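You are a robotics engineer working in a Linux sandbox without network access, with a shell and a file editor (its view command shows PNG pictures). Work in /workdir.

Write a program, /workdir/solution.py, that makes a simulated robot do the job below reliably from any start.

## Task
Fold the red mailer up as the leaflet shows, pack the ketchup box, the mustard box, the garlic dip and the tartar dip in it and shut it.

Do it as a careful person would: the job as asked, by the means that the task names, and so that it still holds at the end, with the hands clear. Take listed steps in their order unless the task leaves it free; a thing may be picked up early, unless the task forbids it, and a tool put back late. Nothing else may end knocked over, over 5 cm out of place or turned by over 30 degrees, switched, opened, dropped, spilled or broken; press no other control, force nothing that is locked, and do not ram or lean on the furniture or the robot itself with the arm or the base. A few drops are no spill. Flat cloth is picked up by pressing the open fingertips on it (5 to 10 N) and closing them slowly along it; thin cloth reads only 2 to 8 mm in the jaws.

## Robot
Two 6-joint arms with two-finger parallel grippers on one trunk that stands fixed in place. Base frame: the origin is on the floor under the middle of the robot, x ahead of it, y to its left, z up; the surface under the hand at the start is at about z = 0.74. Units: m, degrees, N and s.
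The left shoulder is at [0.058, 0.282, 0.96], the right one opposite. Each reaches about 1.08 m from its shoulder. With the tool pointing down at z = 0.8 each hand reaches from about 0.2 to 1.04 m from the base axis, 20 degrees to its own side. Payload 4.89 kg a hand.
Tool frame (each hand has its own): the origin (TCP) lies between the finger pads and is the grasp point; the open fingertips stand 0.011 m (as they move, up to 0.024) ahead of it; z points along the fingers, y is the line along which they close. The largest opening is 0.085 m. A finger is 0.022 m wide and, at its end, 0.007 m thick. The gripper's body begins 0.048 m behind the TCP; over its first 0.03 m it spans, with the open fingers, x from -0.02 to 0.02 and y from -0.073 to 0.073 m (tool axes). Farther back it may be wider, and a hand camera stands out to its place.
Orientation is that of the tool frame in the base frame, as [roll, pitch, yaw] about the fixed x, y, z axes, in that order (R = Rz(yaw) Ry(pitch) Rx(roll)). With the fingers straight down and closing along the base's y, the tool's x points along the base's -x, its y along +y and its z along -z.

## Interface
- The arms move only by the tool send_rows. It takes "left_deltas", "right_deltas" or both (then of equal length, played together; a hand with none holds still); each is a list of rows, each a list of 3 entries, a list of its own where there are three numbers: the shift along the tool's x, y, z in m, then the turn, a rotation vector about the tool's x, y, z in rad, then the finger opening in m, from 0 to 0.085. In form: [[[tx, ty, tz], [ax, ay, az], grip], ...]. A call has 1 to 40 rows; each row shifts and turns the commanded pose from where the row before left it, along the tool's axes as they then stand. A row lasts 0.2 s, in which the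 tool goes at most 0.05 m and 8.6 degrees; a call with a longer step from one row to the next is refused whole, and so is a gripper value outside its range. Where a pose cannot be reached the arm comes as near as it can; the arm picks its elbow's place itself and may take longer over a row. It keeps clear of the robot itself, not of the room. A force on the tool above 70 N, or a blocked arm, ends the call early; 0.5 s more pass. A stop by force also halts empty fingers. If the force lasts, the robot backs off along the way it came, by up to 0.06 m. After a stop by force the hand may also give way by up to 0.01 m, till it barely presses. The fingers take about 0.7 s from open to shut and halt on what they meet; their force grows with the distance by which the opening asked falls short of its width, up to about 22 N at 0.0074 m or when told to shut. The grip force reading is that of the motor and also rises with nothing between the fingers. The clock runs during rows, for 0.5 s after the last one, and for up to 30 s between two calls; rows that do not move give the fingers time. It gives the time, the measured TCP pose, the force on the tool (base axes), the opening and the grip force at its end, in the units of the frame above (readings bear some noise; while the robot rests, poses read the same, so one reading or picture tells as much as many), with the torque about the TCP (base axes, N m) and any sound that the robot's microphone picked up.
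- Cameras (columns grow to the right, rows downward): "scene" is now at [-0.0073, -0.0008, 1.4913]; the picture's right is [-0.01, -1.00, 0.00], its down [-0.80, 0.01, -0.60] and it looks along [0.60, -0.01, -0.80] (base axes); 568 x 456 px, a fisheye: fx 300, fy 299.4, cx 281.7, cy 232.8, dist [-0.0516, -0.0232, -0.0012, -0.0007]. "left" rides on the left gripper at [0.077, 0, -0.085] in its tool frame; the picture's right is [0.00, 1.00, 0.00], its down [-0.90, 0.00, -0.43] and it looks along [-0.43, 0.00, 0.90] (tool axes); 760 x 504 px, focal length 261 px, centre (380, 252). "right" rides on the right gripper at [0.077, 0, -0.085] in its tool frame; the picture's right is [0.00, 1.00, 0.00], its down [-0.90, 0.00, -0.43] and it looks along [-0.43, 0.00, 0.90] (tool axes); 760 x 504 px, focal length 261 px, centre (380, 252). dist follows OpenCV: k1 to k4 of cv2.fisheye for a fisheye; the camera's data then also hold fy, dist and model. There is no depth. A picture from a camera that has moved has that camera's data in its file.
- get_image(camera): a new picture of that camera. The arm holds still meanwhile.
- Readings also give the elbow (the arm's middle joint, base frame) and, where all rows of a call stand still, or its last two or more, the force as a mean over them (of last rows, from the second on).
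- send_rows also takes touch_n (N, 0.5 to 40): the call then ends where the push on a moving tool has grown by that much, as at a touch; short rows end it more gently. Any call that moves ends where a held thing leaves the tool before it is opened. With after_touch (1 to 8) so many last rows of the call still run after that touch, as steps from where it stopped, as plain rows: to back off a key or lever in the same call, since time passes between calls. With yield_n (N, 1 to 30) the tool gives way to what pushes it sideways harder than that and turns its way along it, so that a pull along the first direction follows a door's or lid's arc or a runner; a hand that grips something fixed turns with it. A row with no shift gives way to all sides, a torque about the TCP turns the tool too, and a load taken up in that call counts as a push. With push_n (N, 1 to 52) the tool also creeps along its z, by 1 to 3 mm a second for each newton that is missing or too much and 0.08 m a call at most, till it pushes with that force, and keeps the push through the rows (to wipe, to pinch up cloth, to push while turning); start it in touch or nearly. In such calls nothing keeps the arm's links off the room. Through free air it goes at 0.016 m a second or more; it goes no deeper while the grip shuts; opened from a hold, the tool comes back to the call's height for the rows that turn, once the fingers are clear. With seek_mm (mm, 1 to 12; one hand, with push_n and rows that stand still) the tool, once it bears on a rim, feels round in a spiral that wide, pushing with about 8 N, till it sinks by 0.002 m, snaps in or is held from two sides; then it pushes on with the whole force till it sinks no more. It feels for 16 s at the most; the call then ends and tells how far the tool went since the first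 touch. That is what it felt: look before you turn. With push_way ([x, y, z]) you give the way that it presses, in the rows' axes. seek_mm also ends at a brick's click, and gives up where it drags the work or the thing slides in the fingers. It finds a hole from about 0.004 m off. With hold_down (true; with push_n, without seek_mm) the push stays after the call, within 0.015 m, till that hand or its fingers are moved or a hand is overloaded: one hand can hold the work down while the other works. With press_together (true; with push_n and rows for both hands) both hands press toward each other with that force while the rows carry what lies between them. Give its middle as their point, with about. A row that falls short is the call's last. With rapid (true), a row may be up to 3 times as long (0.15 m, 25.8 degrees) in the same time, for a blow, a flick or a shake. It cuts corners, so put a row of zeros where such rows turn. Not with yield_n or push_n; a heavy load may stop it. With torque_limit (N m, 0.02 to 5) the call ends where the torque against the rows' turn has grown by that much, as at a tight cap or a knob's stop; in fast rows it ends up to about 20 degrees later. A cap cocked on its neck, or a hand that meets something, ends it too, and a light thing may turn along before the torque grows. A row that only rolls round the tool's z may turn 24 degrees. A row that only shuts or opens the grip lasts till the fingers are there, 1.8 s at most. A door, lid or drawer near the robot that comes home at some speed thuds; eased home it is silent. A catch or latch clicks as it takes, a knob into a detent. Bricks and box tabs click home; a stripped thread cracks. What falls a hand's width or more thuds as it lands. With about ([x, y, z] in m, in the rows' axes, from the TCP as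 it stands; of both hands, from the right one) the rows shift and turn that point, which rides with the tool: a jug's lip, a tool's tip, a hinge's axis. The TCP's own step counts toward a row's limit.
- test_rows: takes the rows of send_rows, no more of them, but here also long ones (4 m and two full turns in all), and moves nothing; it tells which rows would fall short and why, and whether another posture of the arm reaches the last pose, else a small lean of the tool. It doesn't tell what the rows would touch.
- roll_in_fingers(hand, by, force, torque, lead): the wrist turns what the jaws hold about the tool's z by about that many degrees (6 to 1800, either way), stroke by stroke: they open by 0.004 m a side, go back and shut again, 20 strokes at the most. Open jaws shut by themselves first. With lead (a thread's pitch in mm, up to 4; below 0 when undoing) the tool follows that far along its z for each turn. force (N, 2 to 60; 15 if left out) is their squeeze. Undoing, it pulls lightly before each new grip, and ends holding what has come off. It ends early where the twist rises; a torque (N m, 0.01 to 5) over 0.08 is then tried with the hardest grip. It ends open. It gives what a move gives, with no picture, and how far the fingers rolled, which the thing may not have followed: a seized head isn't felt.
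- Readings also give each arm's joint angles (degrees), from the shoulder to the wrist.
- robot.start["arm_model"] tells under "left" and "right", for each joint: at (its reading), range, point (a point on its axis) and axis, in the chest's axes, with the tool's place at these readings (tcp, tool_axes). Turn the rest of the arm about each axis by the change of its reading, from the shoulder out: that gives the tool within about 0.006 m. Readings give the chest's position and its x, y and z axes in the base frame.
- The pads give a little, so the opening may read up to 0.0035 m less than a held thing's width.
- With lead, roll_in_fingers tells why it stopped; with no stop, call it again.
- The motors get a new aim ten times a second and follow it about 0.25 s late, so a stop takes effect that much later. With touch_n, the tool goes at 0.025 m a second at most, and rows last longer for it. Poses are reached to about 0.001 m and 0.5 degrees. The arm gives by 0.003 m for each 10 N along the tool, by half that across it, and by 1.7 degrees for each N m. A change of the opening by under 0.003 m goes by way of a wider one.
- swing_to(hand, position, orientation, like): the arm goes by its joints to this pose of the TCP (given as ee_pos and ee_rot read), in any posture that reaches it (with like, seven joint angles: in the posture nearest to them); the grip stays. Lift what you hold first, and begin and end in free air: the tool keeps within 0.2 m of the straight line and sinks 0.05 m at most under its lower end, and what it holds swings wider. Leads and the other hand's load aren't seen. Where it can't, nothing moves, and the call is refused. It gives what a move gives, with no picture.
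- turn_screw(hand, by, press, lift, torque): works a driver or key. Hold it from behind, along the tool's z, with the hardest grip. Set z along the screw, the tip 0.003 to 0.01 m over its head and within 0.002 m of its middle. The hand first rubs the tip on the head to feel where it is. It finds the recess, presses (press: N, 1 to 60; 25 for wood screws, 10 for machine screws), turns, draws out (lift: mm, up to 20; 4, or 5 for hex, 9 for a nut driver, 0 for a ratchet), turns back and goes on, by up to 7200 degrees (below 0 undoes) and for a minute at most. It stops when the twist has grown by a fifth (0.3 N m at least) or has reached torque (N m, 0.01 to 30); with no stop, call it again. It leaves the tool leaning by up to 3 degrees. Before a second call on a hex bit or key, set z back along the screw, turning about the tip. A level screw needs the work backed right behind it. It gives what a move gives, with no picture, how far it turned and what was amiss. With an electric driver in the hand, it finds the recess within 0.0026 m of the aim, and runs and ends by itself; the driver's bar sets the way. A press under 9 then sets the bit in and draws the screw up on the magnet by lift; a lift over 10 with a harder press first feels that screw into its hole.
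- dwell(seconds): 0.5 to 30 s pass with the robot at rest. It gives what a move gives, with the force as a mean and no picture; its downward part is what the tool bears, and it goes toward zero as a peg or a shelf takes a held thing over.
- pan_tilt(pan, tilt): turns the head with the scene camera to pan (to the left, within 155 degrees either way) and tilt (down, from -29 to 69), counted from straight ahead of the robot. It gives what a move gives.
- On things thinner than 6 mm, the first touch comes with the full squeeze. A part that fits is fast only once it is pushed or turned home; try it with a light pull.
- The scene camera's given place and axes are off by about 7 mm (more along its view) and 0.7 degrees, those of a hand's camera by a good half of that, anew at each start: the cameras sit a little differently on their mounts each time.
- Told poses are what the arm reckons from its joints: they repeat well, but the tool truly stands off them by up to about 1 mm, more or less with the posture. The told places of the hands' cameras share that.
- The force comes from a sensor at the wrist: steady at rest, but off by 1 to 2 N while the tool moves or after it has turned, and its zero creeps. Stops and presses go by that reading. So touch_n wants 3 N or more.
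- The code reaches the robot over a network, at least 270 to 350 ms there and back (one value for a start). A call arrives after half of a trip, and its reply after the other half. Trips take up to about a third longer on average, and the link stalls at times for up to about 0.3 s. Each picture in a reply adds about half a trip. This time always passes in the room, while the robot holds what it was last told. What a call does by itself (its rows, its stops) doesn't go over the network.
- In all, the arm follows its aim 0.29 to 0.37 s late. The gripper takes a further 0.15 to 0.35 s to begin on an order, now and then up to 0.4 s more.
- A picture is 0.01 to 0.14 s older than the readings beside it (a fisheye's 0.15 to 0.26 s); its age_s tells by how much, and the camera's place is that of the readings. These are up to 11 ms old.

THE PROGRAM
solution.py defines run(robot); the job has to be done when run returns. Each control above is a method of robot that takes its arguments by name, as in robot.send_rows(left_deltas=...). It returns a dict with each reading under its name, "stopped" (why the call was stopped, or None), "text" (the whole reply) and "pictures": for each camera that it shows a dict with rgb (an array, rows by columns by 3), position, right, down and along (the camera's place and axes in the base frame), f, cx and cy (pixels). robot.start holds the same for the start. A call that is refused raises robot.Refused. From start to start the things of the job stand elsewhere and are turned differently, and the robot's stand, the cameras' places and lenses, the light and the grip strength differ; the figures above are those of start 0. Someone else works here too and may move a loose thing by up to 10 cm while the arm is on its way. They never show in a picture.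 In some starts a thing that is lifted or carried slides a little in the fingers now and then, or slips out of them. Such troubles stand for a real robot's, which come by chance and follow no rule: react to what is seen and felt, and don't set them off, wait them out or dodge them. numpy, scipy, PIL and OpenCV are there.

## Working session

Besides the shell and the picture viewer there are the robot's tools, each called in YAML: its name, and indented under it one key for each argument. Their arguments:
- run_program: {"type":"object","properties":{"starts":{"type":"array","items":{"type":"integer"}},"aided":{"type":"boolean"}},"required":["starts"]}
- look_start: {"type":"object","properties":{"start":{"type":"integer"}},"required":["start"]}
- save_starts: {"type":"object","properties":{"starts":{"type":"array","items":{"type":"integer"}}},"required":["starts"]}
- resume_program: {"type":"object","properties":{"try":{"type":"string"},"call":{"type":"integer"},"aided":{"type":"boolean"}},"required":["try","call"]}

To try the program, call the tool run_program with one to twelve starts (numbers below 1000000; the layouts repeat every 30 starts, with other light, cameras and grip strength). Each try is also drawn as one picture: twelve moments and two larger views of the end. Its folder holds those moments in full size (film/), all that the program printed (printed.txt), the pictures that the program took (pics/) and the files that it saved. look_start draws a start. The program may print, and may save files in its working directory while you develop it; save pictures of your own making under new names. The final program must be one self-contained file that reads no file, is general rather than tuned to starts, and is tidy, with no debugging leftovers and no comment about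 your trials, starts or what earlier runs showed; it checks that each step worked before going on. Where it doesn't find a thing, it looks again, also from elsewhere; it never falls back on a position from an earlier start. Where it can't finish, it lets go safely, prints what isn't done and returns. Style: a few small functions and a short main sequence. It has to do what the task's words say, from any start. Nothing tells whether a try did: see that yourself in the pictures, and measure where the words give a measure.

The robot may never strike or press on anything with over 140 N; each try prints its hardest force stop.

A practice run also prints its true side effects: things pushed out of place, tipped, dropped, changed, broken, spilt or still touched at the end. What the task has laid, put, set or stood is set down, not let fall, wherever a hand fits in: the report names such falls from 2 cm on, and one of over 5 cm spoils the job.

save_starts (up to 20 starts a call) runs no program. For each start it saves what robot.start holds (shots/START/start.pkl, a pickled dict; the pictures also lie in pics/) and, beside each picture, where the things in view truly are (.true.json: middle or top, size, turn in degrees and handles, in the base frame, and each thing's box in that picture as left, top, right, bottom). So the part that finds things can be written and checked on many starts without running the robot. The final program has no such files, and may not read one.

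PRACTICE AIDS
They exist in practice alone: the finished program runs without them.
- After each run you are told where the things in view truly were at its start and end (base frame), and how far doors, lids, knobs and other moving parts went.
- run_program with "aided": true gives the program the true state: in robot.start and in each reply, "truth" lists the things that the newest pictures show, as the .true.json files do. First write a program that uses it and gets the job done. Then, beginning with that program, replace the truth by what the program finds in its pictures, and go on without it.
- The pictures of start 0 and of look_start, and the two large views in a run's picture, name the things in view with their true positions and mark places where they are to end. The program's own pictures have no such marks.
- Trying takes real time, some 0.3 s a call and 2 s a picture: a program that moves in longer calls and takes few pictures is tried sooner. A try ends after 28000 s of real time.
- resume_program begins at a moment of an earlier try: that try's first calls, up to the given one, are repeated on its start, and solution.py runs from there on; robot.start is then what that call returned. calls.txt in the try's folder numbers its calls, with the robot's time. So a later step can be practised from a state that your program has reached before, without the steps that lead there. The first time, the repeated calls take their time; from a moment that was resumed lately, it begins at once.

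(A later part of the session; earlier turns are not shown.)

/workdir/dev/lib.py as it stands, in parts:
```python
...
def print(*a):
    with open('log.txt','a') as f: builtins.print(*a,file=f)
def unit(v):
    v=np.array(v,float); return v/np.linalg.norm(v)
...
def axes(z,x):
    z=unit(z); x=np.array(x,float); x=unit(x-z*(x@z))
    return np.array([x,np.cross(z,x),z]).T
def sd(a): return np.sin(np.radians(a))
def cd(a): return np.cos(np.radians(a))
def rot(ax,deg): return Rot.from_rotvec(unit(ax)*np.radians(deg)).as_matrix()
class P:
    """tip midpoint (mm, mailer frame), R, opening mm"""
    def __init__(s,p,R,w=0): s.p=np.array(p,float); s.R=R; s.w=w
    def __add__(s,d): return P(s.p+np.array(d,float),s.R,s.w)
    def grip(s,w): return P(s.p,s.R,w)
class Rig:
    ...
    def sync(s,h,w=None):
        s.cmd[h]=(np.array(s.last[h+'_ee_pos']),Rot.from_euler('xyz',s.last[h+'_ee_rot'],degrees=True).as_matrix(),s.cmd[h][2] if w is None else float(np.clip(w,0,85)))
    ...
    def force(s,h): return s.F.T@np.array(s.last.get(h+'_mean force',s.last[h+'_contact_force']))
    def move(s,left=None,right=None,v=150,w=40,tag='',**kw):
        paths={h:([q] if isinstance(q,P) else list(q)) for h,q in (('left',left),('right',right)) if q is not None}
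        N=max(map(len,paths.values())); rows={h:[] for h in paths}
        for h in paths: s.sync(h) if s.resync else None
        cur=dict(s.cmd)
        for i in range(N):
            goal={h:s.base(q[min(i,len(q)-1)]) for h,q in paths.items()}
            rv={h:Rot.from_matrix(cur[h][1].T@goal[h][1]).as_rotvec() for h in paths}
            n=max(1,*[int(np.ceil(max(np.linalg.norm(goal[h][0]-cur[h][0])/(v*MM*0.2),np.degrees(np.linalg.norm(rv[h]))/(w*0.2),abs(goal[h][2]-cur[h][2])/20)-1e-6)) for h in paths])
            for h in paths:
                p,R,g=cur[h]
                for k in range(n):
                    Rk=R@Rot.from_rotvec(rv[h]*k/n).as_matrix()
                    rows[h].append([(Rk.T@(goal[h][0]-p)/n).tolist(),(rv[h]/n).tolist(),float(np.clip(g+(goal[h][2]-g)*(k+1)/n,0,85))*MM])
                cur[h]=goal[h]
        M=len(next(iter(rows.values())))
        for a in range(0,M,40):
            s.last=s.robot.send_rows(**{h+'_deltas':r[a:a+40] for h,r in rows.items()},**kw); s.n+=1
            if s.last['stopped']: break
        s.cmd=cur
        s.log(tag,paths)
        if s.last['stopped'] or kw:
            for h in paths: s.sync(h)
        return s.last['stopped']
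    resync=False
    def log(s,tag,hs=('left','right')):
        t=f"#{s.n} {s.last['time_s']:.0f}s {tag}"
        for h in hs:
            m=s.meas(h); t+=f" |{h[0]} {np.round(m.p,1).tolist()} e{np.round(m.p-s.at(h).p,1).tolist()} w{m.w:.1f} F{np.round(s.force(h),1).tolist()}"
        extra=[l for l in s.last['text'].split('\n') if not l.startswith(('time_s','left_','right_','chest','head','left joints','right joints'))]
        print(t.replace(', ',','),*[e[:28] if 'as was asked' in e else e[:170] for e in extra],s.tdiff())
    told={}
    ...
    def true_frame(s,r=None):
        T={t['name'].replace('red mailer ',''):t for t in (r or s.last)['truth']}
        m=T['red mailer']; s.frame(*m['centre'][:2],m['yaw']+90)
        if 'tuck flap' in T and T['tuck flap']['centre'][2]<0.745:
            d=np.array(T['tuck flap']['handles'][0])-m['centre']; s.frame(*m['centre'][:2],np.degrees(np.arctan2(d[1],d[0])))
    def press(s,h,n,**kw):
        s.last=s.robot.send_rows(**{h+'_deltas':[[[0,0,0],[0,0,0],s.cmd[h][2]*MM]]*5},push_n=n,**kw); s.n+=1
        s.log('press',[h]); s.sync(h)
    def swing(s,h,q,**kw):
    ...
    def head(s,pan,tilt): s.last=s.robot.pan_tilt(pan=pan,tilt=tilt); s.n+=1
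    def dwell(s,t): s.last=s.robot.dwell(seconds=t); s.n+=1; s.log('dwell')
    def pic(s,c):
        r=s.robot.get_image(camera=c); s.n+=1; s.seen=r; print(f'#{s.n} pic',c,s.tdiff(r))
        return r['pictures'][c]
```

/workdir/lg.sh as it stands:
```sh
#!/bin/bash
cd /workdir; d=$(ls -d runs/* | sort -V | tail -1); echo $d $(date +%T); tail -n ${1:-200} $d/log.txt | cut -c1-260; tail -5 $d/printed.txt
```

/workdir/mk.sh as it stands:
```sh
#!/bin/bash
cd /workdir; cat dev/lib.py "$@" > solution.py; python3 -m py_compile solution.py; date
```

```bash
cd /workdir; cat > dev/e2.py <<'E'
def now(g,name):
    for t in g.last['truth']:
        if t['name']=='red mailer '+name: return t['now']
V=-35
def lift(g,RR,w,off,F,speed):
    def at(u,z): return P(np.array([u,V,z])-off,RR,w)
    g.move(right=[at(-142,40),at(-142,6)])
    g.move(right=at(-142,-5),touch_n=4,v=8,tag='touch')
    z=(g.at('right').p+off)[2]-0.4
    for u in np.arange(-133,-124,2):
        g.move(right=at(u,z),v=15)
        if g.force('right')[0]<-F: break
    r=-66.5-u
    for A in (range(2,13,2),range(14,25,2),range(26,41,2)):
        g.move(right=[at(-66.5-r*cd(a),z+r*sd(a)) for a in A],v=speed)
        if now(g,'front wall')<A[-1]-10: return False
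    return True
def run(robot):
    g=Rig(robot)
    g.head(15,60); g.pic('scene'); g.true_frame(g.seen)
    RR=axes([0,0,-1],[0,-1,0])
    RL=axes([0,-0.3,-1],[0,1,0])
    g.move(left=P([90,V,60],RL,70),right=P([-100,-300,200],RR,80))
    g.move(left=P([90,V,8],RL,70))
    g.move(left=P([90,V,-5],RL,70),touch_n=5,v=15,tag='touch')
    g.move(left=g.at('left')+[0,0,-9],v=20)
    R2=axes([sd(3.5),0,-cd(3.5)],[0,-1,0])
    if not lift(g,R2,80,np.array([-40*cd(3.5),0,-40*sd(3.5)]),12,30): 
        if not lift(g,R2,80,np.array([-40*cd(3.5),0,-40*sd(3.5)]),18,30): return
    g.pic('right')
    g.pic('left')
    g.move(right=g.at('right')+[-25,0,0]); g.move(right=g.at('right')+[-10,0,30])
    def arc(a,r): 
        t=np.clip(70-a,0,35); return P([-66.5-r*cd(a)-7*cd(t),V,max(r*sd(a)-7*sd(t),5*sd(t))],axes([sd(t),0.2,-cd(t)],[0,-1,0]))
    g.move(right=[arc(40,110),arc(0,95)])
    g.dwell(5)
    for top in (60,90,110,130):
        if now(g,'front wall')<5: break
        g.move(right=arc(0,62),v=40)
        g.move(right=[arc(a,58) for a in range(10,top+1,10)],v=80,tag=f'to {top}')
        g.move(right=[arc(a,58) for a in range(top,9,-10)]+[arc(0,90)],v=80,tag='back')
    g.dwell(10)
E
./mk.sh dev/e2.py
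```

```text
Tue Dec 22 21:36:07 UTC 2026
```

run_program:
  starts: [9]
  aided: true

```text
start 9: the program ran to its end; ended at 40 s after 23 calls; force stops 0; side effects: sampler is still touched; sampler back is still touched; picture: runs/008_start9/film.png
truly, at the start (base frame, m): red mailer middle [0.483, 0.184, 0.741], turned -85.0 degrees; ketchup box middle [0.513, -0.283, 0.758], turned 139.0 degrees; red mailer inside top [0.487, 0.184, 0.743], turned -85.0 degrees; mustard box middle [0.576, -0.226, 0.758], turned 139.0 degrees; garlic dip middle [0.613, -0.373, 0.758], turned 49.0 degrees; tartar dip middle [0.668, -0.31, 0.758], turned 49.0 degrees; red mailer back wall middle [0.584, 0.192, 0.741], turned to -0.0 degrees (shut 90.0, open 0.0); red mailer right back ear middle [0.594, 0.058, 0.741], turned to 0.0 degrees (shut 90.0, open 0.0); red mailer right outer wall middle [0.495, 0.041, 0.741], turned to 0.0 degrees (shut 90.0, open 0.0); red mailer right wall top middle [0.498, 0.003, 0.741], turned to 0.0 degrees (shut 90.0, open 0.0); red mailer lid middle [0.683, 0.201, 0.741], turned to 0.0 degrees (shut 90.0, open 0.0); red mailer right lid wing middle [0.694, 0.078, 0.741], turned to 0.0 degrees (shut 90.0, open 0.0); red mailer right inner wall middle [0.501, -0.034, 0.741], turned to 0.0 degrees (shut 90.0, open 0.0); red mailer front wall middle [0.383, 0.175, 0.741], turned to 0.0 degrees (shut 90.0, open 0.0); red mailer right front ear middle [0.395, 0.041, 0.741], turned to -0.0 degrees (shut 90.0, open 0.0); red mailer left back ear middle [0.571, 0.327, 0.741], turned to 0.0 degrees (shut 90.0, open 0.0)
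truly, at the end (base frame, m): red mailer middle [0.495, 0.185, 0.741], turned -85.0 degrees; ketchup box middle [0.513, -0.283, 0.758], turned 139.0 degrees; red mailer inside top [0.499, 0.186, 0.743], turned -85.0 degrees; mustard box middle [0.576, -0.226, 0.758], turned 139.0 degrees; garlic dip middle [0.613, -0.373, 0.758], turned 49.0 degrees; tartar dip middle [0.668, -0.31, 0.758], turned 49.0 degrees; red mailer back wall middle [0.596, 0.194, 0.741], turned to -0.0 degrees (shut 90.0, open 0.0); red mailer front wall middle [0.395, 0.177, 0.742], turned to 0.5 degrees (shut 90.0, open 0.0); red mailer right front ear middle [0.408, 0.042, 0.742], turned to -0.0 degrees (shut 90.0, open 0.0); red mailer right back ear middle [0.606, 0.06, 0.742], turned to 0.0 degrees (shut 90.0, open 0.0); red mailer lid middle [0.695, 0.203, 0.742], turned to 0.0 degrees (shut 90.0, open 0.0); red mailer right outer wall middle [0.508, 0.043, 0.742], turned to 0.0 degrees (shut 90.0, open 0.0); red mailer right lid wing middle [0.707, 0.08, 0.742], turned to 0.0 degrees (shut 90.0, open 0.0); red mailer left back ear middle [0.583, 0.329, 0.742], turned to 0.0 degrees (shut 90.0, open 0.0); red mailer right wall top middle [0.511, 0.005, 0.742], turned to -0.0 degrees (shut 90.0, open 0.0); red mailer left front ear middle [0.384, 0.311, 0.742], turned to -0.0 degrees (shut 90.0, open 0.0)
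truly, parts that move: red mailer back wall turns from 90 (shut) to 0 (open) degrees: -0 at the start, -0 to 5.1 on the way, -0 at the end; red mailer right back ear turns from 90 (shut) to 0 (open) degrees: 0 at the start, 0 to 0 on the way, 0 at the end; red mailer right outer wall turns from 90 (shut) to 0 (open) degrees: 0 at the start, 0 to 0 on the way, 0 at the end; red mailer right wall top turns from 90 (shut) to 0 (open) degrees: 0 at the start, 0 to 0 on the way, -0 at the end; red mailer lid turns from 90 (shut) to 0 (open) degrees: 0 at the start, 0 to 0.1 on the way, 0 at the end; red mailer right lid wing turns from 90 (shut) to 0 (open) degrees: 0 at the start, 0 to 0 on the way, 0 at the end; red mailer right inner wall turns from 90 (shut) to 0 (open) degrees: 0 at the start, 0 to 0 on the way, 0 at the end; red mailer front wall turns from 90 (shut) to 0 (open) degrees: 0 at the start, 0 to 4 on the way, 0.5 at the end
```

```bash
/workdir/lg.sh
```

```text
runs/008_start9 21:38:12
#2 pic scene M=(483,184,741,-85,0)
#3 6s  |l [90.2,-34.9,60.0] e[0.2,0.1,0.0] w70.4 F[3.4,-0.9,0.2] |r [-100.3,-300.5,200.6] e[-0.3,-0.5,0.6] w80.3 F[-2.4,-1.2,1.7] 
#4 7s  |l [90.3,-35.1,8.2] e[0.3,-0.1,0.2] w70.4 F[2.8,-0.4,0.7] 
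#5 9s touch |l [90.7,-35.1,5.9] e[0.7,-0.1,10.9] w70.4 F[0.5,-0.7,1.1] stopped in row 4 (left hand) 
#6 11s  |l [91.0,-35.1,5.2] e[0.3,0.1,8.3] w71.9 F[-1.5,0.5,21.6] 
#7 14s  |r [-102.5,-36.3,8.7] e[-0.4,-1.3,0.2] w80.3 F[-2.5,-0.9,2.2] 
#8 17s touch |r [-101.9,-36.4,2.1] e[0.1,-1.4,4.6] w80.3 F[0.2,-0.5,1.0] stopped in row 6 (right hand 
#9 18s  |r [-93.7,-34.8,1.9] e[-0.7,0.2,0.4] w80.7 F[-2.9,-0.2,-0.1] M=(484,184,742,-85,0)
#10 19s  |r [-92.6,-34.7,2.3] e[-1.5,0.3,0.8] w80.7 F[-3.4,-0.2,0.4] M=(485,184,742,-85,0)
#11 20s  |r [-90.0,-34.9,2.0] e[-1.0,0.1,0.5] w80.7 F[-3.2,0.3,-0.2] M=(488,184,742,-85,0)
#12 22s  |r [-88.2,-35.0,1.9] e[-1.1,0.0,0.4] w80.7 F[-3.5,-0.6,0.5] M=(490,185,741,-85,0)
#13 23s  |r [-85.8,-34.6,2.0] e[-0.7,0.4,0.5] w80.7 F[-3.6,-0.7,0.5] M=(492,185,742,-85,0)
#14 25s  |r [-85.0,-35.0,13.7] e[-1.2,-0.0,-0.0] w80.7 F[-2.3,-0.5,-1.4] BW=2 FW=3 M=(493,185,744,-85,2)
#15 27s  |r [-81.0,-34.5,25.2] e[-1.0,0.5,-0.1] w80.7 F[-2.9,-0.5,-1.4] BW=5 FW=4 M=(495,185,748,-85,5)
#16 29s  |r [-102.6,-35.0,8.6] e[-0.6,0.0,0.1] w80.3 F[0.1,-0.2,0.4] BW=0 FW=0 M=(495,185,741,-85,0)
#17 31s touch |r [-102.2,-35.0,2.1] e[-0.1,-0.0,4.6] w80.3 F[0.3,0.2,0.3] stopped in row 7 (right hand 
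#18 33s  |r [-93.0,-34.4,2.2] e[0.1,0.6,0.6] w80.3 F[-0.6,0.3,-0.4] 
#19 34s  |r [-91.5,-34.9,2.0] e[-0.4,0.1,0.5] w80.7 F[-1.7,0.2,1.3] 
#20 35s  |r [-89.3,-34.9,2.1] e[-0.2,0.1,0.5] w80.3 F[-0.9,-0.1,-0.2] 
#21 36s  |r [-86.9,-34.4,2.4] e[0.1,0.6,0.8] w80.3 F[-0.3,-0.2,-0.2] 
#22 38s  |r [-85.3,-35.0,1.8] e[-0.2,-0.0,0.3] w80.7 F[-1.0,0.8,1.7] 
#23 40s  |r [-83.5,-34.8,13.9] e[0.3,0.2,0.1] w80.3 F[0.1,0.2,-0.8] 
```

```bash
cd /workdir; python3 - <<'E'
s=open('dev/e2.py').read()
s=s.replace("P([90,V,60],RL,70)","P([50,V,60],RL,0)").replace("P([90,V,8],RL,70)","P([50,V,10],RL,0)").replace("P([90,V,-5],RL,70)","P([50,V,-5],RL,0)")
s=s.replace("g.move(left=g.at('left')+[0,0,-9],v=20)","g.press('left',30,hold_down=True,push_way=(RL.T@[0,0,-1]).tolist())")
s=s.replace("RL=axes([0,-0.3,-1],[0,1,0])","RL=axes([-0.25,-0.3,-1],[0,1,0])")
s=s.replace(",12,30)",",8,30)").replace(",18,30)",",13,30)")
open('dev/e2.py','w').write(s)
E
./mk.sh dev/e2.py
```

```text
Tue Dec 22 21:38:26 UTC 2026
```

run_program:
  starts: [9]
  aided: true

```text
start 9: the program ran to its end; ended at 88 s after 33 calls; force stops 0; side effects: sampler is still touched; picture: runs/009_start9/film.png
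truly, at the start (base frame, m): red mailer middle [0.483, 0.184, 0.741], turned -85.0 degrees; ketchup box middle [0.513, -0.283, 0.758], turned 139.0 degrees; red mailer inside top [0.487, 0.184, 0.743], turned -85.0 degrees; mustard box middle [0.576, -0.226, 0.758], turned 139.0 degrees; garlic dip middle [0.613, -0.373, 0.758], turned 49.0 degrees; tartar dip middle [0.668, -0.31, 0.758], turned 49.0 degrees; red mailer back wall middle [0.584, 0.192, 0.741], turned to -0.0 degrees (shut 90.0, open 0.0); red mailer right back ear middle [0.594, 0.058, 0.741], turned to 0.0 degrees (shut 90.0, open 0.0); red mailer right outer wall middle [0.495, 0.041, 0.741], turned to 0.0 degrees (shut 90.0, open 0.0); red mailer right wall top middle [0.498, 0.003, 0.741], turned to 0.0 degrees (shut 90.0, open 0.0); red mailer lid middle [0.683, 0.201, 0.741], turned to 0.0 degrees (shut 90.0, open 0.0); red mailer right lid wing middle [0.694, 0.078, 0.741], turned to 0.0 degrees (shut 90.0, open 0.0); red mailer right inner wall middle [0.501, -0.034, 0.741], turned to 0.0 degrees (shut 90.0, open 0.0); red mailer front wall middle [0.383, 0.175, 0.741], turned to 0.0 degrees (shut 90.0, open 0.0); red mailer right front ear middle [0.395, 0.041, 0.741], turned to -0.0 degrees (shut 90.0, open 0.0); red mailer left back ear middle [0.571, 0.327, 0.741], turned to 0.0 degrees (shut 90.0, open 0.0)
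truly, at the end (base frame, m): red mailer middle [0.486, 0.184, 0.741], turned -85.0 degrees; red mailer inside top [0.49, 0.184, 0.743], turned -85.0 degrees; mustard box middle [0.576, -0.226, 0.758], turned 139.0 degrees; tartar dip middle [0.668, -0.31, 0.758], turned 49.0 degrees; red mailer back wall middle [0.586, 0.193, 0.741], turned to 0.0 degrees (shut 90.0, open 0.0); red mailer front wall middle [0.405, 0.177, 0.773], turned to 66.0 degrees (shut 90.0, open 0.0); red mailer right back ear middle [0.597, 0.058, 0.742], turned to 0.1 degrees (shut 90.0, open 0.0); red mailer right outer wall middle [0.498, 0.041, 0.742], turned to 0.2 degrees (shut 90.0, open 0.0); red mailer right front ear middle [0.418, 0.042, 0.772], turned to -0.0 degrees (shut 90.0, open 0.0); red mailer lid middle [0.685, 0.202, 0.742], turned to -0.0 degrees (shut 90.0, open 0.0); red mailer right wall top middle [0.502, 0.004, 0.742], turned to -0.0 degrees (shut 90.0, open 0.0); red mailer left back ear middle [0.573, 0.327, 0.742], turned to 0.0 degrees (shut 90.0, open 0.0); red mailer right lid wing middle [0.697, 0.079, 0.742], turned to 0.0 degrees (shut 90.0, open 0.0); red mailer left outer wall middle [0.473, 0.326, 0.742], turned to 0.1 degrees (shut 90.0, open 0.0); red mailer right inner wall middle [0.505, -0.034, 0.742], turned to -0.0 degrees (shut 90.0, open 0.0); red mailer left front ear middle [0.394, 0.311, 0.772], turned to -0.0 degrees (shut 90.0, open 0.0)
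truly, parts that move: red mailer back wall turns from 90 (shut) to 0 (open) degrees: -0 at the start, -0 to 1.3 on the way, 0 at the end; red mailer right back ear turns from 90 (shut) to 0 (open) degrees: 0 at the start, 0 to 0.1 on the way, 0.1 at the end; red mailer right outer wall turns from 90 (shut) to 0 (open) degrees: 0 at the start, 0 to 0.2 on the way, 0.2 at the end; red mailer right wall top turns from 90 (shut) to 0 (open) degrees: 0 at the start, 0 to 0 on the way, -0 at the end; red mailer lid turns from 90 (shut) to 0 (open) degrees: 0 at the start, 0 to 0 on the way, -0 at the end; red mailer right lid wing turns from 90 (shut) to 0 (open) degrees: 0 at the start, 0 to 0 on the way, 0 at the end; red mailer right inner wall turns from 90 (shut) to 0 (open) degrees: 0 at the start, 0 to 0 on the way, -0 at the end; red mailer front wall turns from 90 (shut) to 0 (open) degrees: 0 at the start, 0 to 128.7 on the way, 66 at the end
```

```bash
/workdir/lg.sh
```

```text
runs/009_start9 21:42:37
#2 pic scene M=(483,184,741,-85,0)
#3 6s  |l [50.2,-35.1,60.2] e[0.2,-0.1,0.2] w0.0 F[3.0,-0.3,0.2] |r [-100.6,-300.0,200.7] e[-0.6,-0.0,0.7] w80.3 F[-2.4,-1.2,1.6] 
#4 7s  |l [50.4,-35.5,10.2] e[0.4,-0.5,0.2] w0.0 F[2.7,0.2,0.7] 
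#5 9s touch |l [50.6,-35.4,6.2] e[0.6,-0.4,11.2] w0.0 F[0.6,-0.8,2.6] stopped in row 4 (left hand) 
#6 11s press |l [50.7,-35.3,5.3] e[0.1,0.1,-1.0] w0.0 F[-3.0,0.7,24.3] 
#7 14s  |r [-103.8,-35.8,8.3] e[-1.7,-0.8,-0.2] w80.3 F[-2.4,-1.0,1.9] 
#8 16s touch |r [-103.3,-35.9,2.1] e[-1.2,-0.9,4.6] w80.3 F[0.2,-0.7,0.8] stopped in row 7 (right hand 
#9 18s  |r [-94.7,-35.2,1.9] e[-1.6,-0.2,0.3] w81.2 F[-3.7,-0.9,1.8] 
#10 19s  |r [-94.2,-35.4,1.9] e[-3.2,-0.4,0.3] w81.6 F[-7.2,1.0,-0.1] 
#11 20s  |r [-93.2,-35.6,1.6] e[-4.1,-0.6,0.0] w82.5 F[-10.9,-0.2,0.7] M=(484,184,741,-85,0)
#12 23s  |r [-92.4,-35.6,13.6] e[-4.7,-0.6,-1.0] w82.1 F[-9.6,-1.0,-1.8] FW=10 M=(484,184,742,-85,0)
#13 25s  |r [-88.2,-35.5,25.9] e[-4.5,-0.5,-1.1] w82.5 F[-11.9,-1.4,-1.4] BW=1 FW=17 M=(485,184,743,-85,1)
#14 27s  |r [-78.6,-35.6,41.8] e[-4.1,-0.6,0.1] w82.5 F[-8.7,0.1,0.7] BW=0 FW=35 M=(485,184,741,-85,0)
#15 pic right 
#16 pic left 
#17 30s  |r [-100.1,-35.5,41.7] e[-0.6,-0.5,-0.1] w80.3 F[0.1,-0.0,-0.5] FW=13
#18 31s  |r [-110.2,-35.4,71.3] e[-0.7,-0.4,-0.5] w80.3 F[0.1,0.3,-1.1] 
#19 33s  |r [-168.4,-35.1,3.8] e[-1.2,-0.1,0.9] w0.0 F[-0.2,0.5,2.3] 
#20 39s dwell |l [52.9,-35.5,5.2] e[2.2,-0.2,-0.0] w0.0 F[1.3,0.5,28.7] |r [-168.3,-35.2,3.7] e[-1.1,-0.2,0.9] w0.0 F[-0.1,1.2,2.5] 
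#21 41s  |r [-137.2,-35.1,3.5] e[-3.0,-0.1,0.6] w0.0 F[-6.1,0.7,3.2] 
#22 44s to 60 |r [-104.5,-35.1,48.3] e[-2.1,-0.1,-0.7] w0.0 F[-3.4,-0.8,-1.0] FW=65 M=(486,184,742,-85,0)
#23 47s back |r [-163.4,-35.1,3.5] e[-1.1,-0.1,0.7] w0.0 F[2.0,0.6,3.6] FW=31 M=(486,184,741,-85,0)
#24 49s  |r [-136.0,-34.8,3.6] e[-1.7,0.2,0.8] w0.0 F[-1.3,0.2,3.0] 
#25 52s to 90 |r [-76.0,-35.3,57.6] e[-2.5,-0.3,-0.4] w0.0 F[-3.2,0.5,-0.6] FW=92
#26 56s back |r [-163.3,-35.5,3.7] e[-1.0,-0.5,0.9] w0.0 F[2.2,0.1,2.4] FW=46
#27 58s  |r [-135.6,-35.0,3.5] e[-1.4,0.0,0.6] w0.0 F[-1.3,0.7,3.1] 
#28 62s to 110 |r [-55.9,-35.1,54.4] e[-2.2,-0.1,-0.1] w0.0 F[-3.1,-0.2,0.9] FW=109
#29 66s back |r [-163.3,-35.7,3.5] e[-1.1,-0.7,0.7] w0.0 F[2.8,0.1,3.1] FW=55
#30 68s  |r [-136.2,-35.2,3.6] e[-2.0,-0.2,0.7] w0.0 F[-1.0,0.2,3.0] 
#31 72s to 130 |r [-37.8,-35.1,44.6] e[-1.5,-0.1,0.1] w0.0 F[-1.9,-1.7,2.1] FW=129
#32 77s back |r [-163.6,-35.1,3.7] e[-1.4,-0.1,0.8] w0.0 F[2.6,0.1,3.1] FW=66
#33 88s dwell |l [53.2,-35.1,5.3] e[2.5,0.1,0.1] w0.0 F[1.2,-0.9,29.0] |r [-163.6,-35.1,3.7] e[-1.4,-0.1,0.8] w0.0 F[2.5,0.0,3.0] 
```

```bash
cd /workdir
python3 - <<'E'
s=open('dev/lib.py').read()
s=s.replace("-33.0","-33.5")
s=s.replace("""        s.log(tag,paths)
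        if s.last['stopped'] or kw:
            for h in paths: s.sync(h)""","""        if s.last['stopped'] or kw:
            for h in paths: s.sync(h)
        s.log(tag,paths)""")
s=s.replace("e[:28] if","'TOUCH' if")
open('dev/lib.py','w').write(s)
E
cat > dev/st.py <<'E'
UP=np.array([0,0,1.]); U=np.array([1.,0,0]); V=np.array([0,1.,0])
SIDE={'left':1,'right':-1}
def leaning(toward,deg,camera):
    """tool axes: hand's top leans toward a level direction"""
    return rot(np.cross(UP,toward),deg)@axes(-UP,camera)
def hold(g,h,q,n=25,via=()):
    g.move(**{h:list(via)+[q+[0,0,40],q+[0,0,3]]})
    g.press(h,n,hold_down=True,push_way=(q.R.T@-UP).tolist())
class Crease:
    def __init__(s,at,out,camera): s.at=np.array(at,float); s.out=np.array(out,float); s.cam=camera
    def pad(s,d,z,w,lean=3.5):
        """pad-side tip corner of the outer finger at d outward of the crease, height z"""
        R=leaning(s.out,lean,s.cam)
        across=s.out*cd(lean)-UP*sd(lean)
        return P(s.at+s.out*d+UP*z-across*w/2,R,w)
    def arc(s,a,r,w,lean=3.5):
        return s.pad(r*cd(a)+1.5*sd(a),1.5+r*sd(a)-1.5*cd(a),w,lean)
def catch_edge(g,h,c,L,bite,w=80,via=()):
    g.move(**{h:list(via)+[c.pad(L+7,40,w),c.pad(L+7,4,w)]})
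    g.move(**{h:c.pad(L+7,-3,w)},touch_n=4,v=8,tag='table')
    z=g.at(h).p[2]-c.pad(0,0,w).p[2]
    if not g.move(**{h:c.pad(L-7,z+0.2,w)},touch_n=4,v=8,tag='edge'): print('NO EDGE')
    d=(g.at(h).p-c.pad(0,0,w).p)@c.out
    print('   edge at',round(d,1),'of',L,'z',round(z,1))
    return d-bite
def back_wall(g):
    hold(g,'right',P([0,-212,4.5],leaning(-V,10,-V),80))
    c=Crease([66.5,0,0],U,V)
    r=catch_edge(g,'left',c,262.5,2.5)
    g.move(left=[c.arc(a,r,80) for a in range(0,11,2)],v=40)
    g.move(left=[c.arc(a,r,80) for a in range(13,59,3)],v=80)
    g.move(left=[c.arc(a,np.interp(a,[58,90],[r,238]),np.interp(a,[58,90],[80,50])) for a in range(60,121,5)],v=120)
    g.move(left=[c.arc(a,238,50) for a in list(range(125,176,5))+[178]],v=120)
    g.pic('right')
    g.move(left=[c.arc(a,238,50) for a in range(175,84,-5)]+[c.arc(85,238,85),c.arc(85,290,85)],v=150)
def front_wall(g):
    q=P([20,48,5],leaning(V,25,-U),0)
    hold(g,'left',q,30,via=[P([-20,60,300],leaning(V,10,-U+V),0),q+[-20,0,120]])
    c=Crease([-66.5,-27,0],-U,-V)
    r=catch_edge(g,'right',c,69.5,4,via=[g.at('right')+[0,0,40]])
    g.move(right=[c.arc(a,r,80) for a in range(0,31,3)],v=30)
    g.move(right=[c.arc(a,np.interp(a,[55,90],[r,56]),np.interp(a,[30,90],[80,30]),np.interp(a,[90,170],[3.5,15])) for a in range(35,151,5)],v=60)
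    g.move(right=[c.arc(a,56,30,15) for a in range(155,176,5)],v=60)
    g.pic('left')
    g.move(right=[c.arc(a,56,30,np.interp(a,[90,170],[3.5,15])) for a in range(170,79,-10)]+[c.pad(12,100,30)])
E
cat > dev/e3.py <<'E'
def run(robot):
    g=Rig(robot)
    g.head(15,60); g.pic('scene'); g.true_frame(g.seen)
    back_wall(g); g.pic('scene'); g.true_frame(g.seen)
    front_wall(g); g.pic('scene')
E
./mk.sh dev/st.py dev/e3.py
```

```text
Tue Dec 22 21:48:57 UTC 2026
```

run_program:
  starts: [9]
  aided: true

```text
start 9: the program ran to its end; ended at 87 s after 27 calls; force stops 0; side effects: sampler is still touched; picture: runs/010_start9/film.png
truly, at the start (base frame, m): red mailer middle [0.483, 0.184, 0.741], turned -85.0 degrees; ketchup box middle [0.513, -0.283, 0.758], turned 139.0 degrees; red mailer inside top [0.487, 0.184, 0.743], turned -85.0 degrees; mustard box middle [0.576, -0.226, 0.758], turned 139.0 degrees; garlic dip middle [0.613, -0.373, 0.758], turned 49.0 degrees; tartar dip middle [0.668, -0.31, 0.758], turned 49.0 degrees; red mailer back wall middle [0.584, 0.192, 0.741], turned to -0.0 degrees (shut 90.0, open 0.0); red mailer right back ear middle [0.594, 0.058, 0.741], turned to 0.0 degrees (shut 90.0, open 0.0); red mailer right outer wall middle [0.495, 0.041, 0.741], turned to 0.0 degrees (shut 90.0, open 0.0); red mailer right wall top middle [0.498, 0.003, 0.741], turned to 0.0 degrees (shut 90.0, open 0.0); red mailer lid middle [0.683, 0.201, 0.741], turned to 0.0 degrees (shut 90.0, open 0.0); red mailer right lid wing middle [0.694, 0.078, 0.741], turned to 0.0 degrees (shut 90.0, open 0.0); red mailer right inner wall middle [0.501, -0.034, 0.741], turned to 0.0 degrees (shut 90.0, open 0.0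); red mailer front wall middle [0.383, 0.175, 0.741], turned to 0.0 degrees (shut 90.0, open 0.0); red mailer right front ear middle [0.395, 0.041, 0.741], turned to -0.0 degrees (shut 90.0, open 0.0); red mailer left back ear middle [0.571, 0.327, 0.741], turned to 0.0 degrees (shut 90.0, open 0.0)
truly, at the end (base frame, m): red mailer middle [0.482, 0.184, 0.741], turned -85.0 degrees; ketchup box middle [0.513, -0.283, 0.758], turned 139.0 degrees; red mailer inside top [0.486, 0.184, 0.743], turned -85.0 degrees; mustard box middle [0.576, -0.226, 0.758], turned 139.0 degrees; garlic dip middle [0.613, -0.373, 0.758], turned 49.0 degrees; tartar dip middle [0.668, -0.31, 0.758], turned 49.0 degrees; red mailer left outer wall middle [0.469, 0.326, 0.742], turned to 0.1 degrees (shut 90.0, open 0.0); red mailer back wall middle [0.583, 0.193, 0.742], turned to 0.1 degrees (shut 90.0, open 0.0); red mailer left back ear middle [0.569, 0.327, 0.742], turned to 0.0 degrees (shut 90.0, open 0.0); red mailer left wall top middle [0.466, 0.364, 0.742], turned to 0.0 degrees (shut 90.0, open 0.0); red mailer front wall middle [0.382, 0.175, 0.742], turned to 0.0 degrees (shut 90.0, open 0.0); red mailer left front ear middle [0.371, 0.309, 0.742], turned to 0.1 degrees (shut 90.0, open 0.0); red mailer left inner wall middle [0.463, 0.401, 0.742], turned to 0.0 degrees (shut 90.0, open 0.0); red mailer right front ear middle [0.395, 0.041, 0.742], turned to 0.0 degrees (shut 90.0, open 0.0); red mailer right outer wall middle [0.495, 0.041, 0.742], turned to 0.0 degrees (shut 90.0, open 0.0); red mailer lid middle [0.682, 0.202, 0.742], turned to -0.1 degrees (shut 90.0, open 0.0)
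truly, parts that move: red mailer back wall turns from 90 (shut) to 0 (open) degrees: -0 at the start, -0 to 5.6 on the way, 0.1 at the end; red mailer right back ear turns from 90 (shut) to 0 (open) degrees: 0 at the start, 0 to 0 on the way, 0 at the end; red mailer right outer wall turns from 90 (shut) to 0 (open) degrees: 0 at the start, -0.4 to 0 on the way, 0 at the end; red mailer right wall top turns from 90 (shut) to 0 (open) degrees: 0 at the start, -0.4 to 0 on the way, -0.4 at the end; red mailer lid turns from 90 (shut) to 0 (open) degrees: 0 at the start, -0.2 to 5.3 on the way, -0.1 at the end; red mailer right lid wing turns from 90 (shut) to 0 (open) degrees: 0 at the start, -0.1 to 0 on the way, -0.1 at the end; red mailer right inner wall turns from 90 (shut) to 0 (open) degrees: 0 at the start, 0 to 0.5 on the way, 0.4 at the end; red mailer front wall turns from 90 (shut) to 0 (open) degrees: 0 at the start, 0 to 0 on the way, 0 at the end
```

```bash
/workdir/lg.sh
```

```text
runs/010_start9 21:53:04
#2 pic scene M=(483,184,741,-85,0)
#3 7s  |r [-0.7,-212.5,7.6] e[-0.7,-0.5,0.1] w80.3 F[-2.5,-1.3,1.7] 
#4 10s press |r [0.4,-212.3,4.1] e[0.4,-0.3,-3.4] w84.0 F[-4.7,-2.4,20.0] M=(483,184,742,-85,0)
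#5 14s  |l [296.0,0.1,6.5] e[-0.1,0.1,0.0] w80.3 F[3.5,-0.9,-0.3] 
#6 16s table |l [296.2,0.0,3.0] e[0.0,-0.0,0.1] w80.3 F[-1.1,0.3,1.2] TOUCH 
#7 18s edge |l [287.0,-0.4,3.3] e[0.0,-0.0,0.1] w80.3 F[-0.5,-0.5,0.8] TOUCH M=(482,184,742,-85,0)
   edge at 260.4 of 262.5 z 0.4
#8 21s  |l [281.8,0.6,47.2] e[1.0,0.6,-0.0] w80.7 F[2.5,0.4,0.5] BW=6 L=5 M=(481,184,742,-85,0) TF=1
#9 26s  |l [164.9,1.0,221.2] e[0.4,1.0,-0.7] w80.3 F[0.4,-0.2,0.5] BW=0 L=0 M=(482,184,742,-85,0)
#10 29s  |l [-76.0,0.6,210.8] e[0.1,0.6,1.0] w50.4 F[0.5,-0.1,0.6] 
#11 33s  |l [-196.9,-0.1,14.3] e[-0.6,-0.1,1.4] w50.4 F[0.2,-0.1,0.4] 
#12 pic right 
#13 39s  |l [51.6,1.3,293.2] e[0.8,1.3,0.3] w85.1 F[-0.1,-0.1,0.3] 
#14 pic scene 
#15 44s  |l [20.2,47.6,8.3] e[0.2,-0.4,0.3] w0.0 F[-3.3,1.0,0.0] 
#16 46s press |l [19.9,48.1,3.4] e[-0.1,0.1,-4.6] w0.0 F[-7.2,1.1,21.6] M=(482,184,741,-85,0)
#17 47s  |r [-0.3,-212.7,11.2] e[-0.0,-0.2,1.2] w83.2 F[-3.0,-0.9,2.1] stopped in row 3 (right hand): the held thing left the tool; the commanded pose is now the measured one 
#20 68s table |r [-67.4,-91.7,4.2] e[-0.0,-0.0,0.1] w80.3 F[0.4,1.1,2.8] TOUCH 
#21 70s edge |r [-68.7,-87.4,4.2] e[-0.0,-0.0,0.1] w80.3 F[0.7,0.7,2.5] TOUCH 
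   edge at 42.1 of 69.5 z 1.6
#22 75s  |r [-61.1,-27.3,20.6] e[-0.8,-0.3,-1.1] w80.3 F[0.0,0.4,-0.6] 
#23 80s  |r [-4.9,-28.0,33.7] e[-0.8,-1.0,-0.2] w30.4 F[-0.2,0.3,0.3] 
#24 82s  |r [3.2,-28.0,11.0] e[-0.4,-1.0,-0.8] w30.4 F[0.2,0.8,0.4] 
#25 pic left 
#26 86s  |r [-64.7,-28.3,99.7] e[-1.2,-1.3,-1.2] w30.4 F[-0.4,0.2,-0.1] 
#27 pic scene 
```

```bash
cd /workdir; python3 - <<'E'
s=open('dev/lib.py').read()
s=s.replace("        return s.last['stopped']\n","        if s.last['stopped'] and not kw: raise Abort()\n        return s.last['stopped']\n    def need(s,k,lo):\n        if s.told.get(k,0)<lo: print('ABORT',k); raise Abort()\n")
s=s.replace("class P:","class Abort(Exception): pass\ndef run(robot):\n    g=Rig(robot)\n    try: main(g)\n    except Abort: pass\nclass P:")
s=s.replace("s.log('press',[h]); s.sync(h)","s.sync(h); s.log('press',[h])")
open('dev/lib.py','w').write(s)
s=open('dev/st.py').read()
s=s.replace("leaning(-V,10,-V),80))","leaning(-V,10,-V),85),30)")
s=s.replace("262.5,2.5)","261.5,3.5)")
s=s.replace("""    g.move(left=[c.arc(a,r,80) for a in range(0,11,2)],v=40)
    g.move(left=[c.arc(a,r,80) for a in range(13,59,3)],v=80)
""","""    g.move(left=c.arc(0,r,80),v=20)
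    for A in (range(2,11,2),range(12,21,2),range(22,35,3),range(37,59,3)):
        g.move(left=[c.arc(a,r-min(a,30)/12,80) for a in A],v=50)
    g.need('BW',30); r-=2.5
""")
s=s.replace("range(0,31,3)],v=30)\n","range(0,31,3)],v=30); g.need('FW',15)\n")
open('dev/st.py','w').write(s)
E
cat > dev/e3.py <<'E'
def main(g):
    g.head(15,60); g.pic('scene'); g.true_frame(g.seen)
    back_wall(g); g.pic('scene'); g.true_frame(g.seen)
    front_wall(g); g.pic('scene')
E
./mk.sh dev/st.py dev/e3.py
```

```text
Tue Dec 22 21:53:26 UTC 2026
```

run_program:
  starts: [9]
  aided: true

```text
start 9: the program ran to its end; ended at 29 s after 12 calls; force stops 0; side effects: sampler right inner is still touched; picture: runs/011_start9/film.png
truly, at the start (base frame, m): red mailer middle [0.483, 0.184, 0.741], turned -85.0 degrees; ketchup box middle [0.513, -0.283, 0.758], turned 139.0 degrees; red mailer inside top [0.487, 0.184, 0.743], turned -85.0 degrees; mustard box middle [0.576, -0.226, 0.758], turned 139.0 degrees; garlic dip middle [0.613, -0.373, 0.758], turned 49.0 degrees; tartar dip middle [0.668, -0.31, 0.758], turned 49.0 degrees; red mailer back wall middle [0.584, 0.192, 0.741], turned to -0.0 degrees (shut 90.0, open 0.0); red mailer right back ear middle [0.594, 0.058, 0.741], turned to 0.0 degrees (shut 90.0, open 0.0); red mailer right outer wall middle [0.495, 0.041, 0.741], turned to 0.0 degrees (shut 90.0, open 0.0); red mailer right wall top middle [0.498, 0.003, 0.741], turned to 0.0 degrees (shut 90.0, open 0.0); red mailer lid middle [0.683, 0.201, 0.741], turned to 0.0 degrees (shut 90.0, open 0.0); red mailer right lid wing middle [0.694, 0.078, 0.741], turned to 0.0 degrees (shut 90.0, open 0.0); red mailer right inner wall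 middle [0.501, -0.034, 0.741], turned to 0.0 degrees (shut 90.0, open 0.0); red mailer front wall middle [0.383, 0.175, 0.741], turned to 0.0 degrees (shut 90.0, open 0.0); red mailer right front ear middle [0.395, 0.041, 0.741], turned to -0.0 degrees (shut 90.0, open 0.0); red mailer left back ear middle [0.571, 0.327, 0.741], turned to 0.0 degrees (shut 90.0, open 0.0)
truly, at the end (base frame, m): red mailer middle [0.482, 0.184, 0.742], turned -85.0 degrees; ketchup box middle [0.513, -0.283, 0.758], turned 139.0 degrees; red mailer inside top [0.486, 0.184, 0.743], turned -85.0 degrees; mustard box middle [0.576, -0.226, 0.758], turned 139.0 degrees; garlic dip middle [0.613, -0.373, 0.758], turned 49.0 degrees; tartar dip middle [0.668, -0.31, 0.758], turned 49.0 degrees; red mailer right inner wall middle [0.501, -0.034, 0.741], turned to 0.6 degrees (shut 90.0, open 0.0); red mailer right wall top middle [0.498, 0.004, 0.741], turned to -0.3 degrees (shut 90.0, open 0.0); red mailer right outer wall middle [0.495, 0.041, 0.742], turned to -0.3 degrees (shut 90.0, open 0.0); red mailer right back ear middle [0.593, 0.058, 0.742], turned to -0.0 degrees (shut 90.0, open 0.0); red mailer right front ear middle [0.395, 0.04, 0.742], turned to 0.2 degrees (shut 90.0, open 0.0); red mailer right lid wing middle [0.694, 0.079, 0.742], turned to -0.1 degrees (shut 90.0, open 0.0); red mailer lid middle [0.682, 0.201, 0.742], turned to -0.1 degrees (shut 90.0, open 0.0); red mailer back wall middle [0.583, 0.193, 0.742], turned to -0.0 degrees (shut 90.0, open 0.0); red mailer front wall middle [0.382, 0.175, 0.742], turned to -0.0 degrees (shut 90.0, open 0.0); red mailer left lid wing middle [0.672, 0.324, 0.742], turned to 0.0 degrees (shut 90.0, open 0.0)
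truly, parts that move: red mailer back wall turns from 90 (shut) to 0 (open) degrees: -0 at the start, -0 to 10.1 on the way, -0 at the end; red mailer right back ear turns from 90 (shut) to 0 (open) degrees: 0 at the start, 0 to 0 on the way, -0 at the end; red mailer right outer wall turns from 90 (shut) to 0 (open) degrees: 0 at the start, -0.4 to 0.1 on the way, -0.3 at the end; red mailer right wall top turns from 90 (shut) to 0 (open) degrees: 0 at the start, -0.3 to 0 on the way, -0.3 at the end; red mailer lid turns from 90 (shut) to 0 (open) degrees: 0 at the start, -0.1 to 11.4 on the way, -0.1 at the end; red mailer right lid wing turns from 90 (shut) to 0 (open) degrees: 0 at the start, -0.1 to 0 on the way, -0.1 at the end; red mailer right inner wall turns from 90 (shut) to 0 (open) degrees: 0 at the start, 0 to 0.6 on the way, 0.6 at the end; red mailer front wall turns from 90 (shut) to 0 (open) degrees: 0 at the start, 0 to 0 on the way, -0 at the end
```

```bash
/workdir/lg.sh
```

```text
runs/011_start9 21:55:35
#2 pic scene M=(483,184,741,-85,0)
#3 6s  |r [-0.1,-212.2,7.3] e[-0.1,-0.2,-0.2] w85.1 F[-2.2,-1.1,2.2] 
#4 8s press |r [0.0,-212.1,4.0] e[0.0,-0.0,0.2] w85.6 F[-7.0,-2.9,21.7] M=(483,184,742,-85,0)
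#5 12s  |l [294.7,-0.4,6.7] e[-0.4,-0.4,0.2] w80.3 F[3.1,-0.6,0.5] 
#6 15s table |l [294.8,-0.2,3.1] e[0.0,0.0,0.1] w80.3 F[-0.3,-0.4,0.5] TOUCH 
#7 17s edge |l [287.3,0.2,2.7] e[0.0,0.0,0.1] w80.3 F[-0.2,-0.4,1.4] TOUCH 
   edge at 260.7 of 261.5 z 0.5
#8 18s  |l [286.0,0.8,3.0] e[2.2,0.8,0.5] w81.6 F[5.8,1.9,0.8] M=(482,184,742,-85,0)
#9 20s  |l [281.7,0.7,47.7] e[2.3,0.7,0.7] w81.6 F[6.3,3.1,0.0] BW=5 L=6 TF=2
#10 22s  |l [269.3,0.4,90.5] e[2.0,0.4,0.5] w81.6 F[6.2,2.3,0.3] BW=10 L=11 TF=4
#11 25s  |l [239.4,-0.5,144.7] e[0.8,-0.5,-0.5] w80.3 F[-0.0,-0.2,-0.3] BW=0 L=0 RIW=1 TF=0
#12 29s  |l [164.5,-1.0,220.0] e[1.7,-1.0,0.8] w80.3 F[1.0,0.2,-0.6] 
ABORT BW
```

```bash
cd /workdir; python3 - <<'E'
s=open('dev/st.py').read()
i=s.index("def back_wall"); j=s.index("def front_wall")
s=s[:i]+'''def back_wall(g):
    q=P([-40,0,6],leaning(unit([-1,-0.6,0]),25,-V),0)
    hold(g,'right',q,25)
    c=Crease([66.5,0,0],U,V)
    r=catch_edge(g,'left',c,261.5,3.5)
    g.move(left=[c.arc(0,r,80)]*2+[c.arc(a,r-min(a,30)/12,80) for a in (1,3,6,10,14,18,22,26,30,34,38,42,46,50)],v=100)
    g.need('BW',25); r-=2.5
    g.move(left=[c.arc(a,np.interp(a,[58,90],[r,238]),80) for a in range(55,91,5)],v=120)
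    g.move(left=[c.arc(a,238,80) for a in range(85,19,-5)],v=120)
    g.move(right=g.at('right')+[0,0,30])
    hold(g,'right',P([0,-212,4.5],leaning(-V,10,-V),85),20)
    g.move(left=[c.arc(a,238,80) for a in range(25,121,5)],v=120)
    g.move(left=[c.arc(a,238,80) for a in list(range(125,176,5))+[178]],v=120)
    g.pic('right')
    g.move(left=[c.arc(a,238,80) for a in range(175,84,-5)]+[c.arc(85,238,85),c.arc(85,290,85)],v=150)
'''+s[j:]
s=s.replace("[c.arc(a,r,80) for a in range(0,31,3)],v=30","[c.arc(0,r,80)]*2+[c.arc(a,r,80) for a in (2,5,10,15,20,25,30)],v=50")
open('dev/st.py','w').write(s)
E
./mk.sh dev/st.py dev/e3.py
```

```text
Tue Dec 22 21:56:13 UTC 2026
```

run_program:
  starts: [9]
  aided: true

```text
start 9: the program ran to its end; ended at 22 s after 8 calls; force stops 0; side effects: sampler is still touched; picture: runs/012_start9/film.png
truly, at the start (base frame, m): red mailer middle [0.483, 0.184, 0.741], turned -85.0 degrees; ketchup box middle [0.513, -0.283, 0.758], turned 139.0 degrees; red mailer inside top [0.487, 0.184, 0.743], turned -85.0 degrees; mustard box middle [0.576, -0.226, 0.758], turned 139.0 degrees; garlic dip middle [0.613, -0.373, 0.758], turned 49.0 degrees; tartar dip middle [0.668, -0.31, 0.758], turned 49.0 degrees; red mailer back wall middle [0.584, 0.192, 0.741], turned to -0.0 degrees (shut 90.0, open 0.0); red mailer right back ear middle [0.594, 0.058, 0.741], turned to 0.0 degrees (shut 90.0, open 0.0); red mailer right outer wall middle [0.495, 0.041, 0.741], turned to 0.0 degrees (shut 90.0, open 0.0); red mailer right wall top middle [0.498, 0.003, 0.741], turned to 0.0 degrees (shut 90.0, open 0.0); red mailer lid middle [0.683, 0.201, 0.741], turned to 0.0 degrees (shut 90.0, open 0.0);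 red mailer right lid wing middle [0.694, 0.078, 0.741], turned to 0.0 degrees (shut 90.0, open 0.0); red mailer right inner wall middle [0.501, -0.034, 0.741], turned to 0.0 degrees (shut 90.0, open 0.0); red mailer front wall middle [0.383, 0.175, 0.741], turned to 0.0 degrees (shut 90.0, open 0.0); red mailer right front ear middle [0.395, 0.041, 0.741], turned to -0.0 degrees (shut 90.0, open 0.0); red mailer left back ear middle [0.571, 0.327, 0.741], turned to 0.0 degrees (shut 90.0, open 0.0)
truly, at the end (base frame, m): red mailer middle [0.483, 0.184, 0.741], turned -85.0 degrees; ketchup box middle [0.513, -0.283, 0.758], turned 139.0 degrees; red mailer inside top [0.487, 0.184, 0.743], turned -85.0 degrees; mustard box middle [0.576, -0.226, 0.758], turned 139.0 degrees; garlic dip middle [0.613, -0.373, 0.758], turned 49.0 degrees; tartar dip middle [0.668, -0.31, 0.758], turned 49.0 degrees; red mailer front wall middle [0.383, 0.175, 0.742], turned to 0.3 degrees (shut 90.0, open 0.0); red mailer right front ear middle [0.395, 0.041, 0.742], turned to 0.0 degrees (shut 90.0, open 0.0); red mailer right outer wall middle [0.495, 0.042, 0.742], turned to 0.0 degrees (shut 90.0, open 0.0); red mailer left front ear middle [0.372, 0.31, 0.742], turned to 0.1 degrees (shut 90.0, open 0.0); red mailer back wall middle [0.584, 0.193, 0.741], turned to -0.0 degrees (shut 90.0, open 0.0); red mailer left outer wall middle [0.471, 0.327, 0.742], turned to 0.0 degrees (shut 90.0, open 0.0); red mailer right wall top middle [0.499, 0.004, 0.742], turned to -0.0 degrees (shut 90.0, open 0.0); red mailer left wall top middle [0.468, 0.364, 0.742], turned to -0.0 degrees (shut 90.0, open 0.0); red mailer right back ear middle [0.594, 0.058, 0.742], turned to 0.0 degrees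 (shut 90.0, open 0.0); red mailer left back ear middle [0.571, 0.327, 0.742], turned to 0.0 degrees (shut 90.0, open 0.0)
truly, parts that move: red mailer back wall turns from 90 (shut) to 0 (open) degrees: -0 at the start, -0 to -0 on the way, -0 at the end; red mailer right back ear turns from 90 (shut) to 0 (open) degrees: 0 at the start, 0 to 0 on the way, 0 at the end; red mailer right outer wall turns from 90 (shut) to 0 (open) degrees: 0 at the start, 0 to 0 on the way, 0 at the end; red mailer right wall top turns from 90 (shut) to 0 (open) degrees: 0 at the start, 0 to 0 on the way, -0 at the end; red mailer lid turns from 90 (shut) to 0 (open) degrees: 0 at the start, 0 to 0 on the way, 0 at the end; red mailer right lid wing turns from 90 (shut) to 0 (open) degrees: 0 at the start, 0 to 0 on the way, 0 at the end; red mailer right inner wall turns from 90 (shut) to 0 (open) degrees: 0 at the start, 0 to 0 on the way, 0 at the end; red mailer front wall turns from 90 (shut) to 0 (open) degrees: 0 at the start, 0 to 0.3 on the way, 0.3 at the end
```

```bash
/workdir/lg.sh
```

```text
runs/012_start9 21:58:00
#2 pic scene M=(483,184,741,-85,0)
#3 8s  |r [-40.6,0.0,8.5] e[-0.6,0.0,-0.5] w0.0 F[-1.8,-0.5,2.2] 
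#4 10s press |r [-40.4,0.2,5.1] e[0.0,0.0,0.0] w0.0 F[-4.9,-4.1,18.8] 
#5 14s  |l [294.4,-0.5,6.6] e[-0.7,-0.5,0.1] w80.3 F[3.5,-0.9,-0.3] 
#6 16s table |l [294.7,-0.3,2.9] e[0.0,-0.0,0.1] w80.3 F[-1.3,0.3,0.7] TOUCH 
#7 18s edge |l [287.5,-0.1,3.0] e[0.0,-0.0,0.3] w80.7 F[1.8,0.2,0.7] TOUCH 
   edge at 260.9 of 261.5 z 0.3
#8 22s  |l [192.1,-0.1,198.0] e[0.5,-0.1,-0.3] w80.3 F[0.0,0.5,0.2] 
ABORT BW
```

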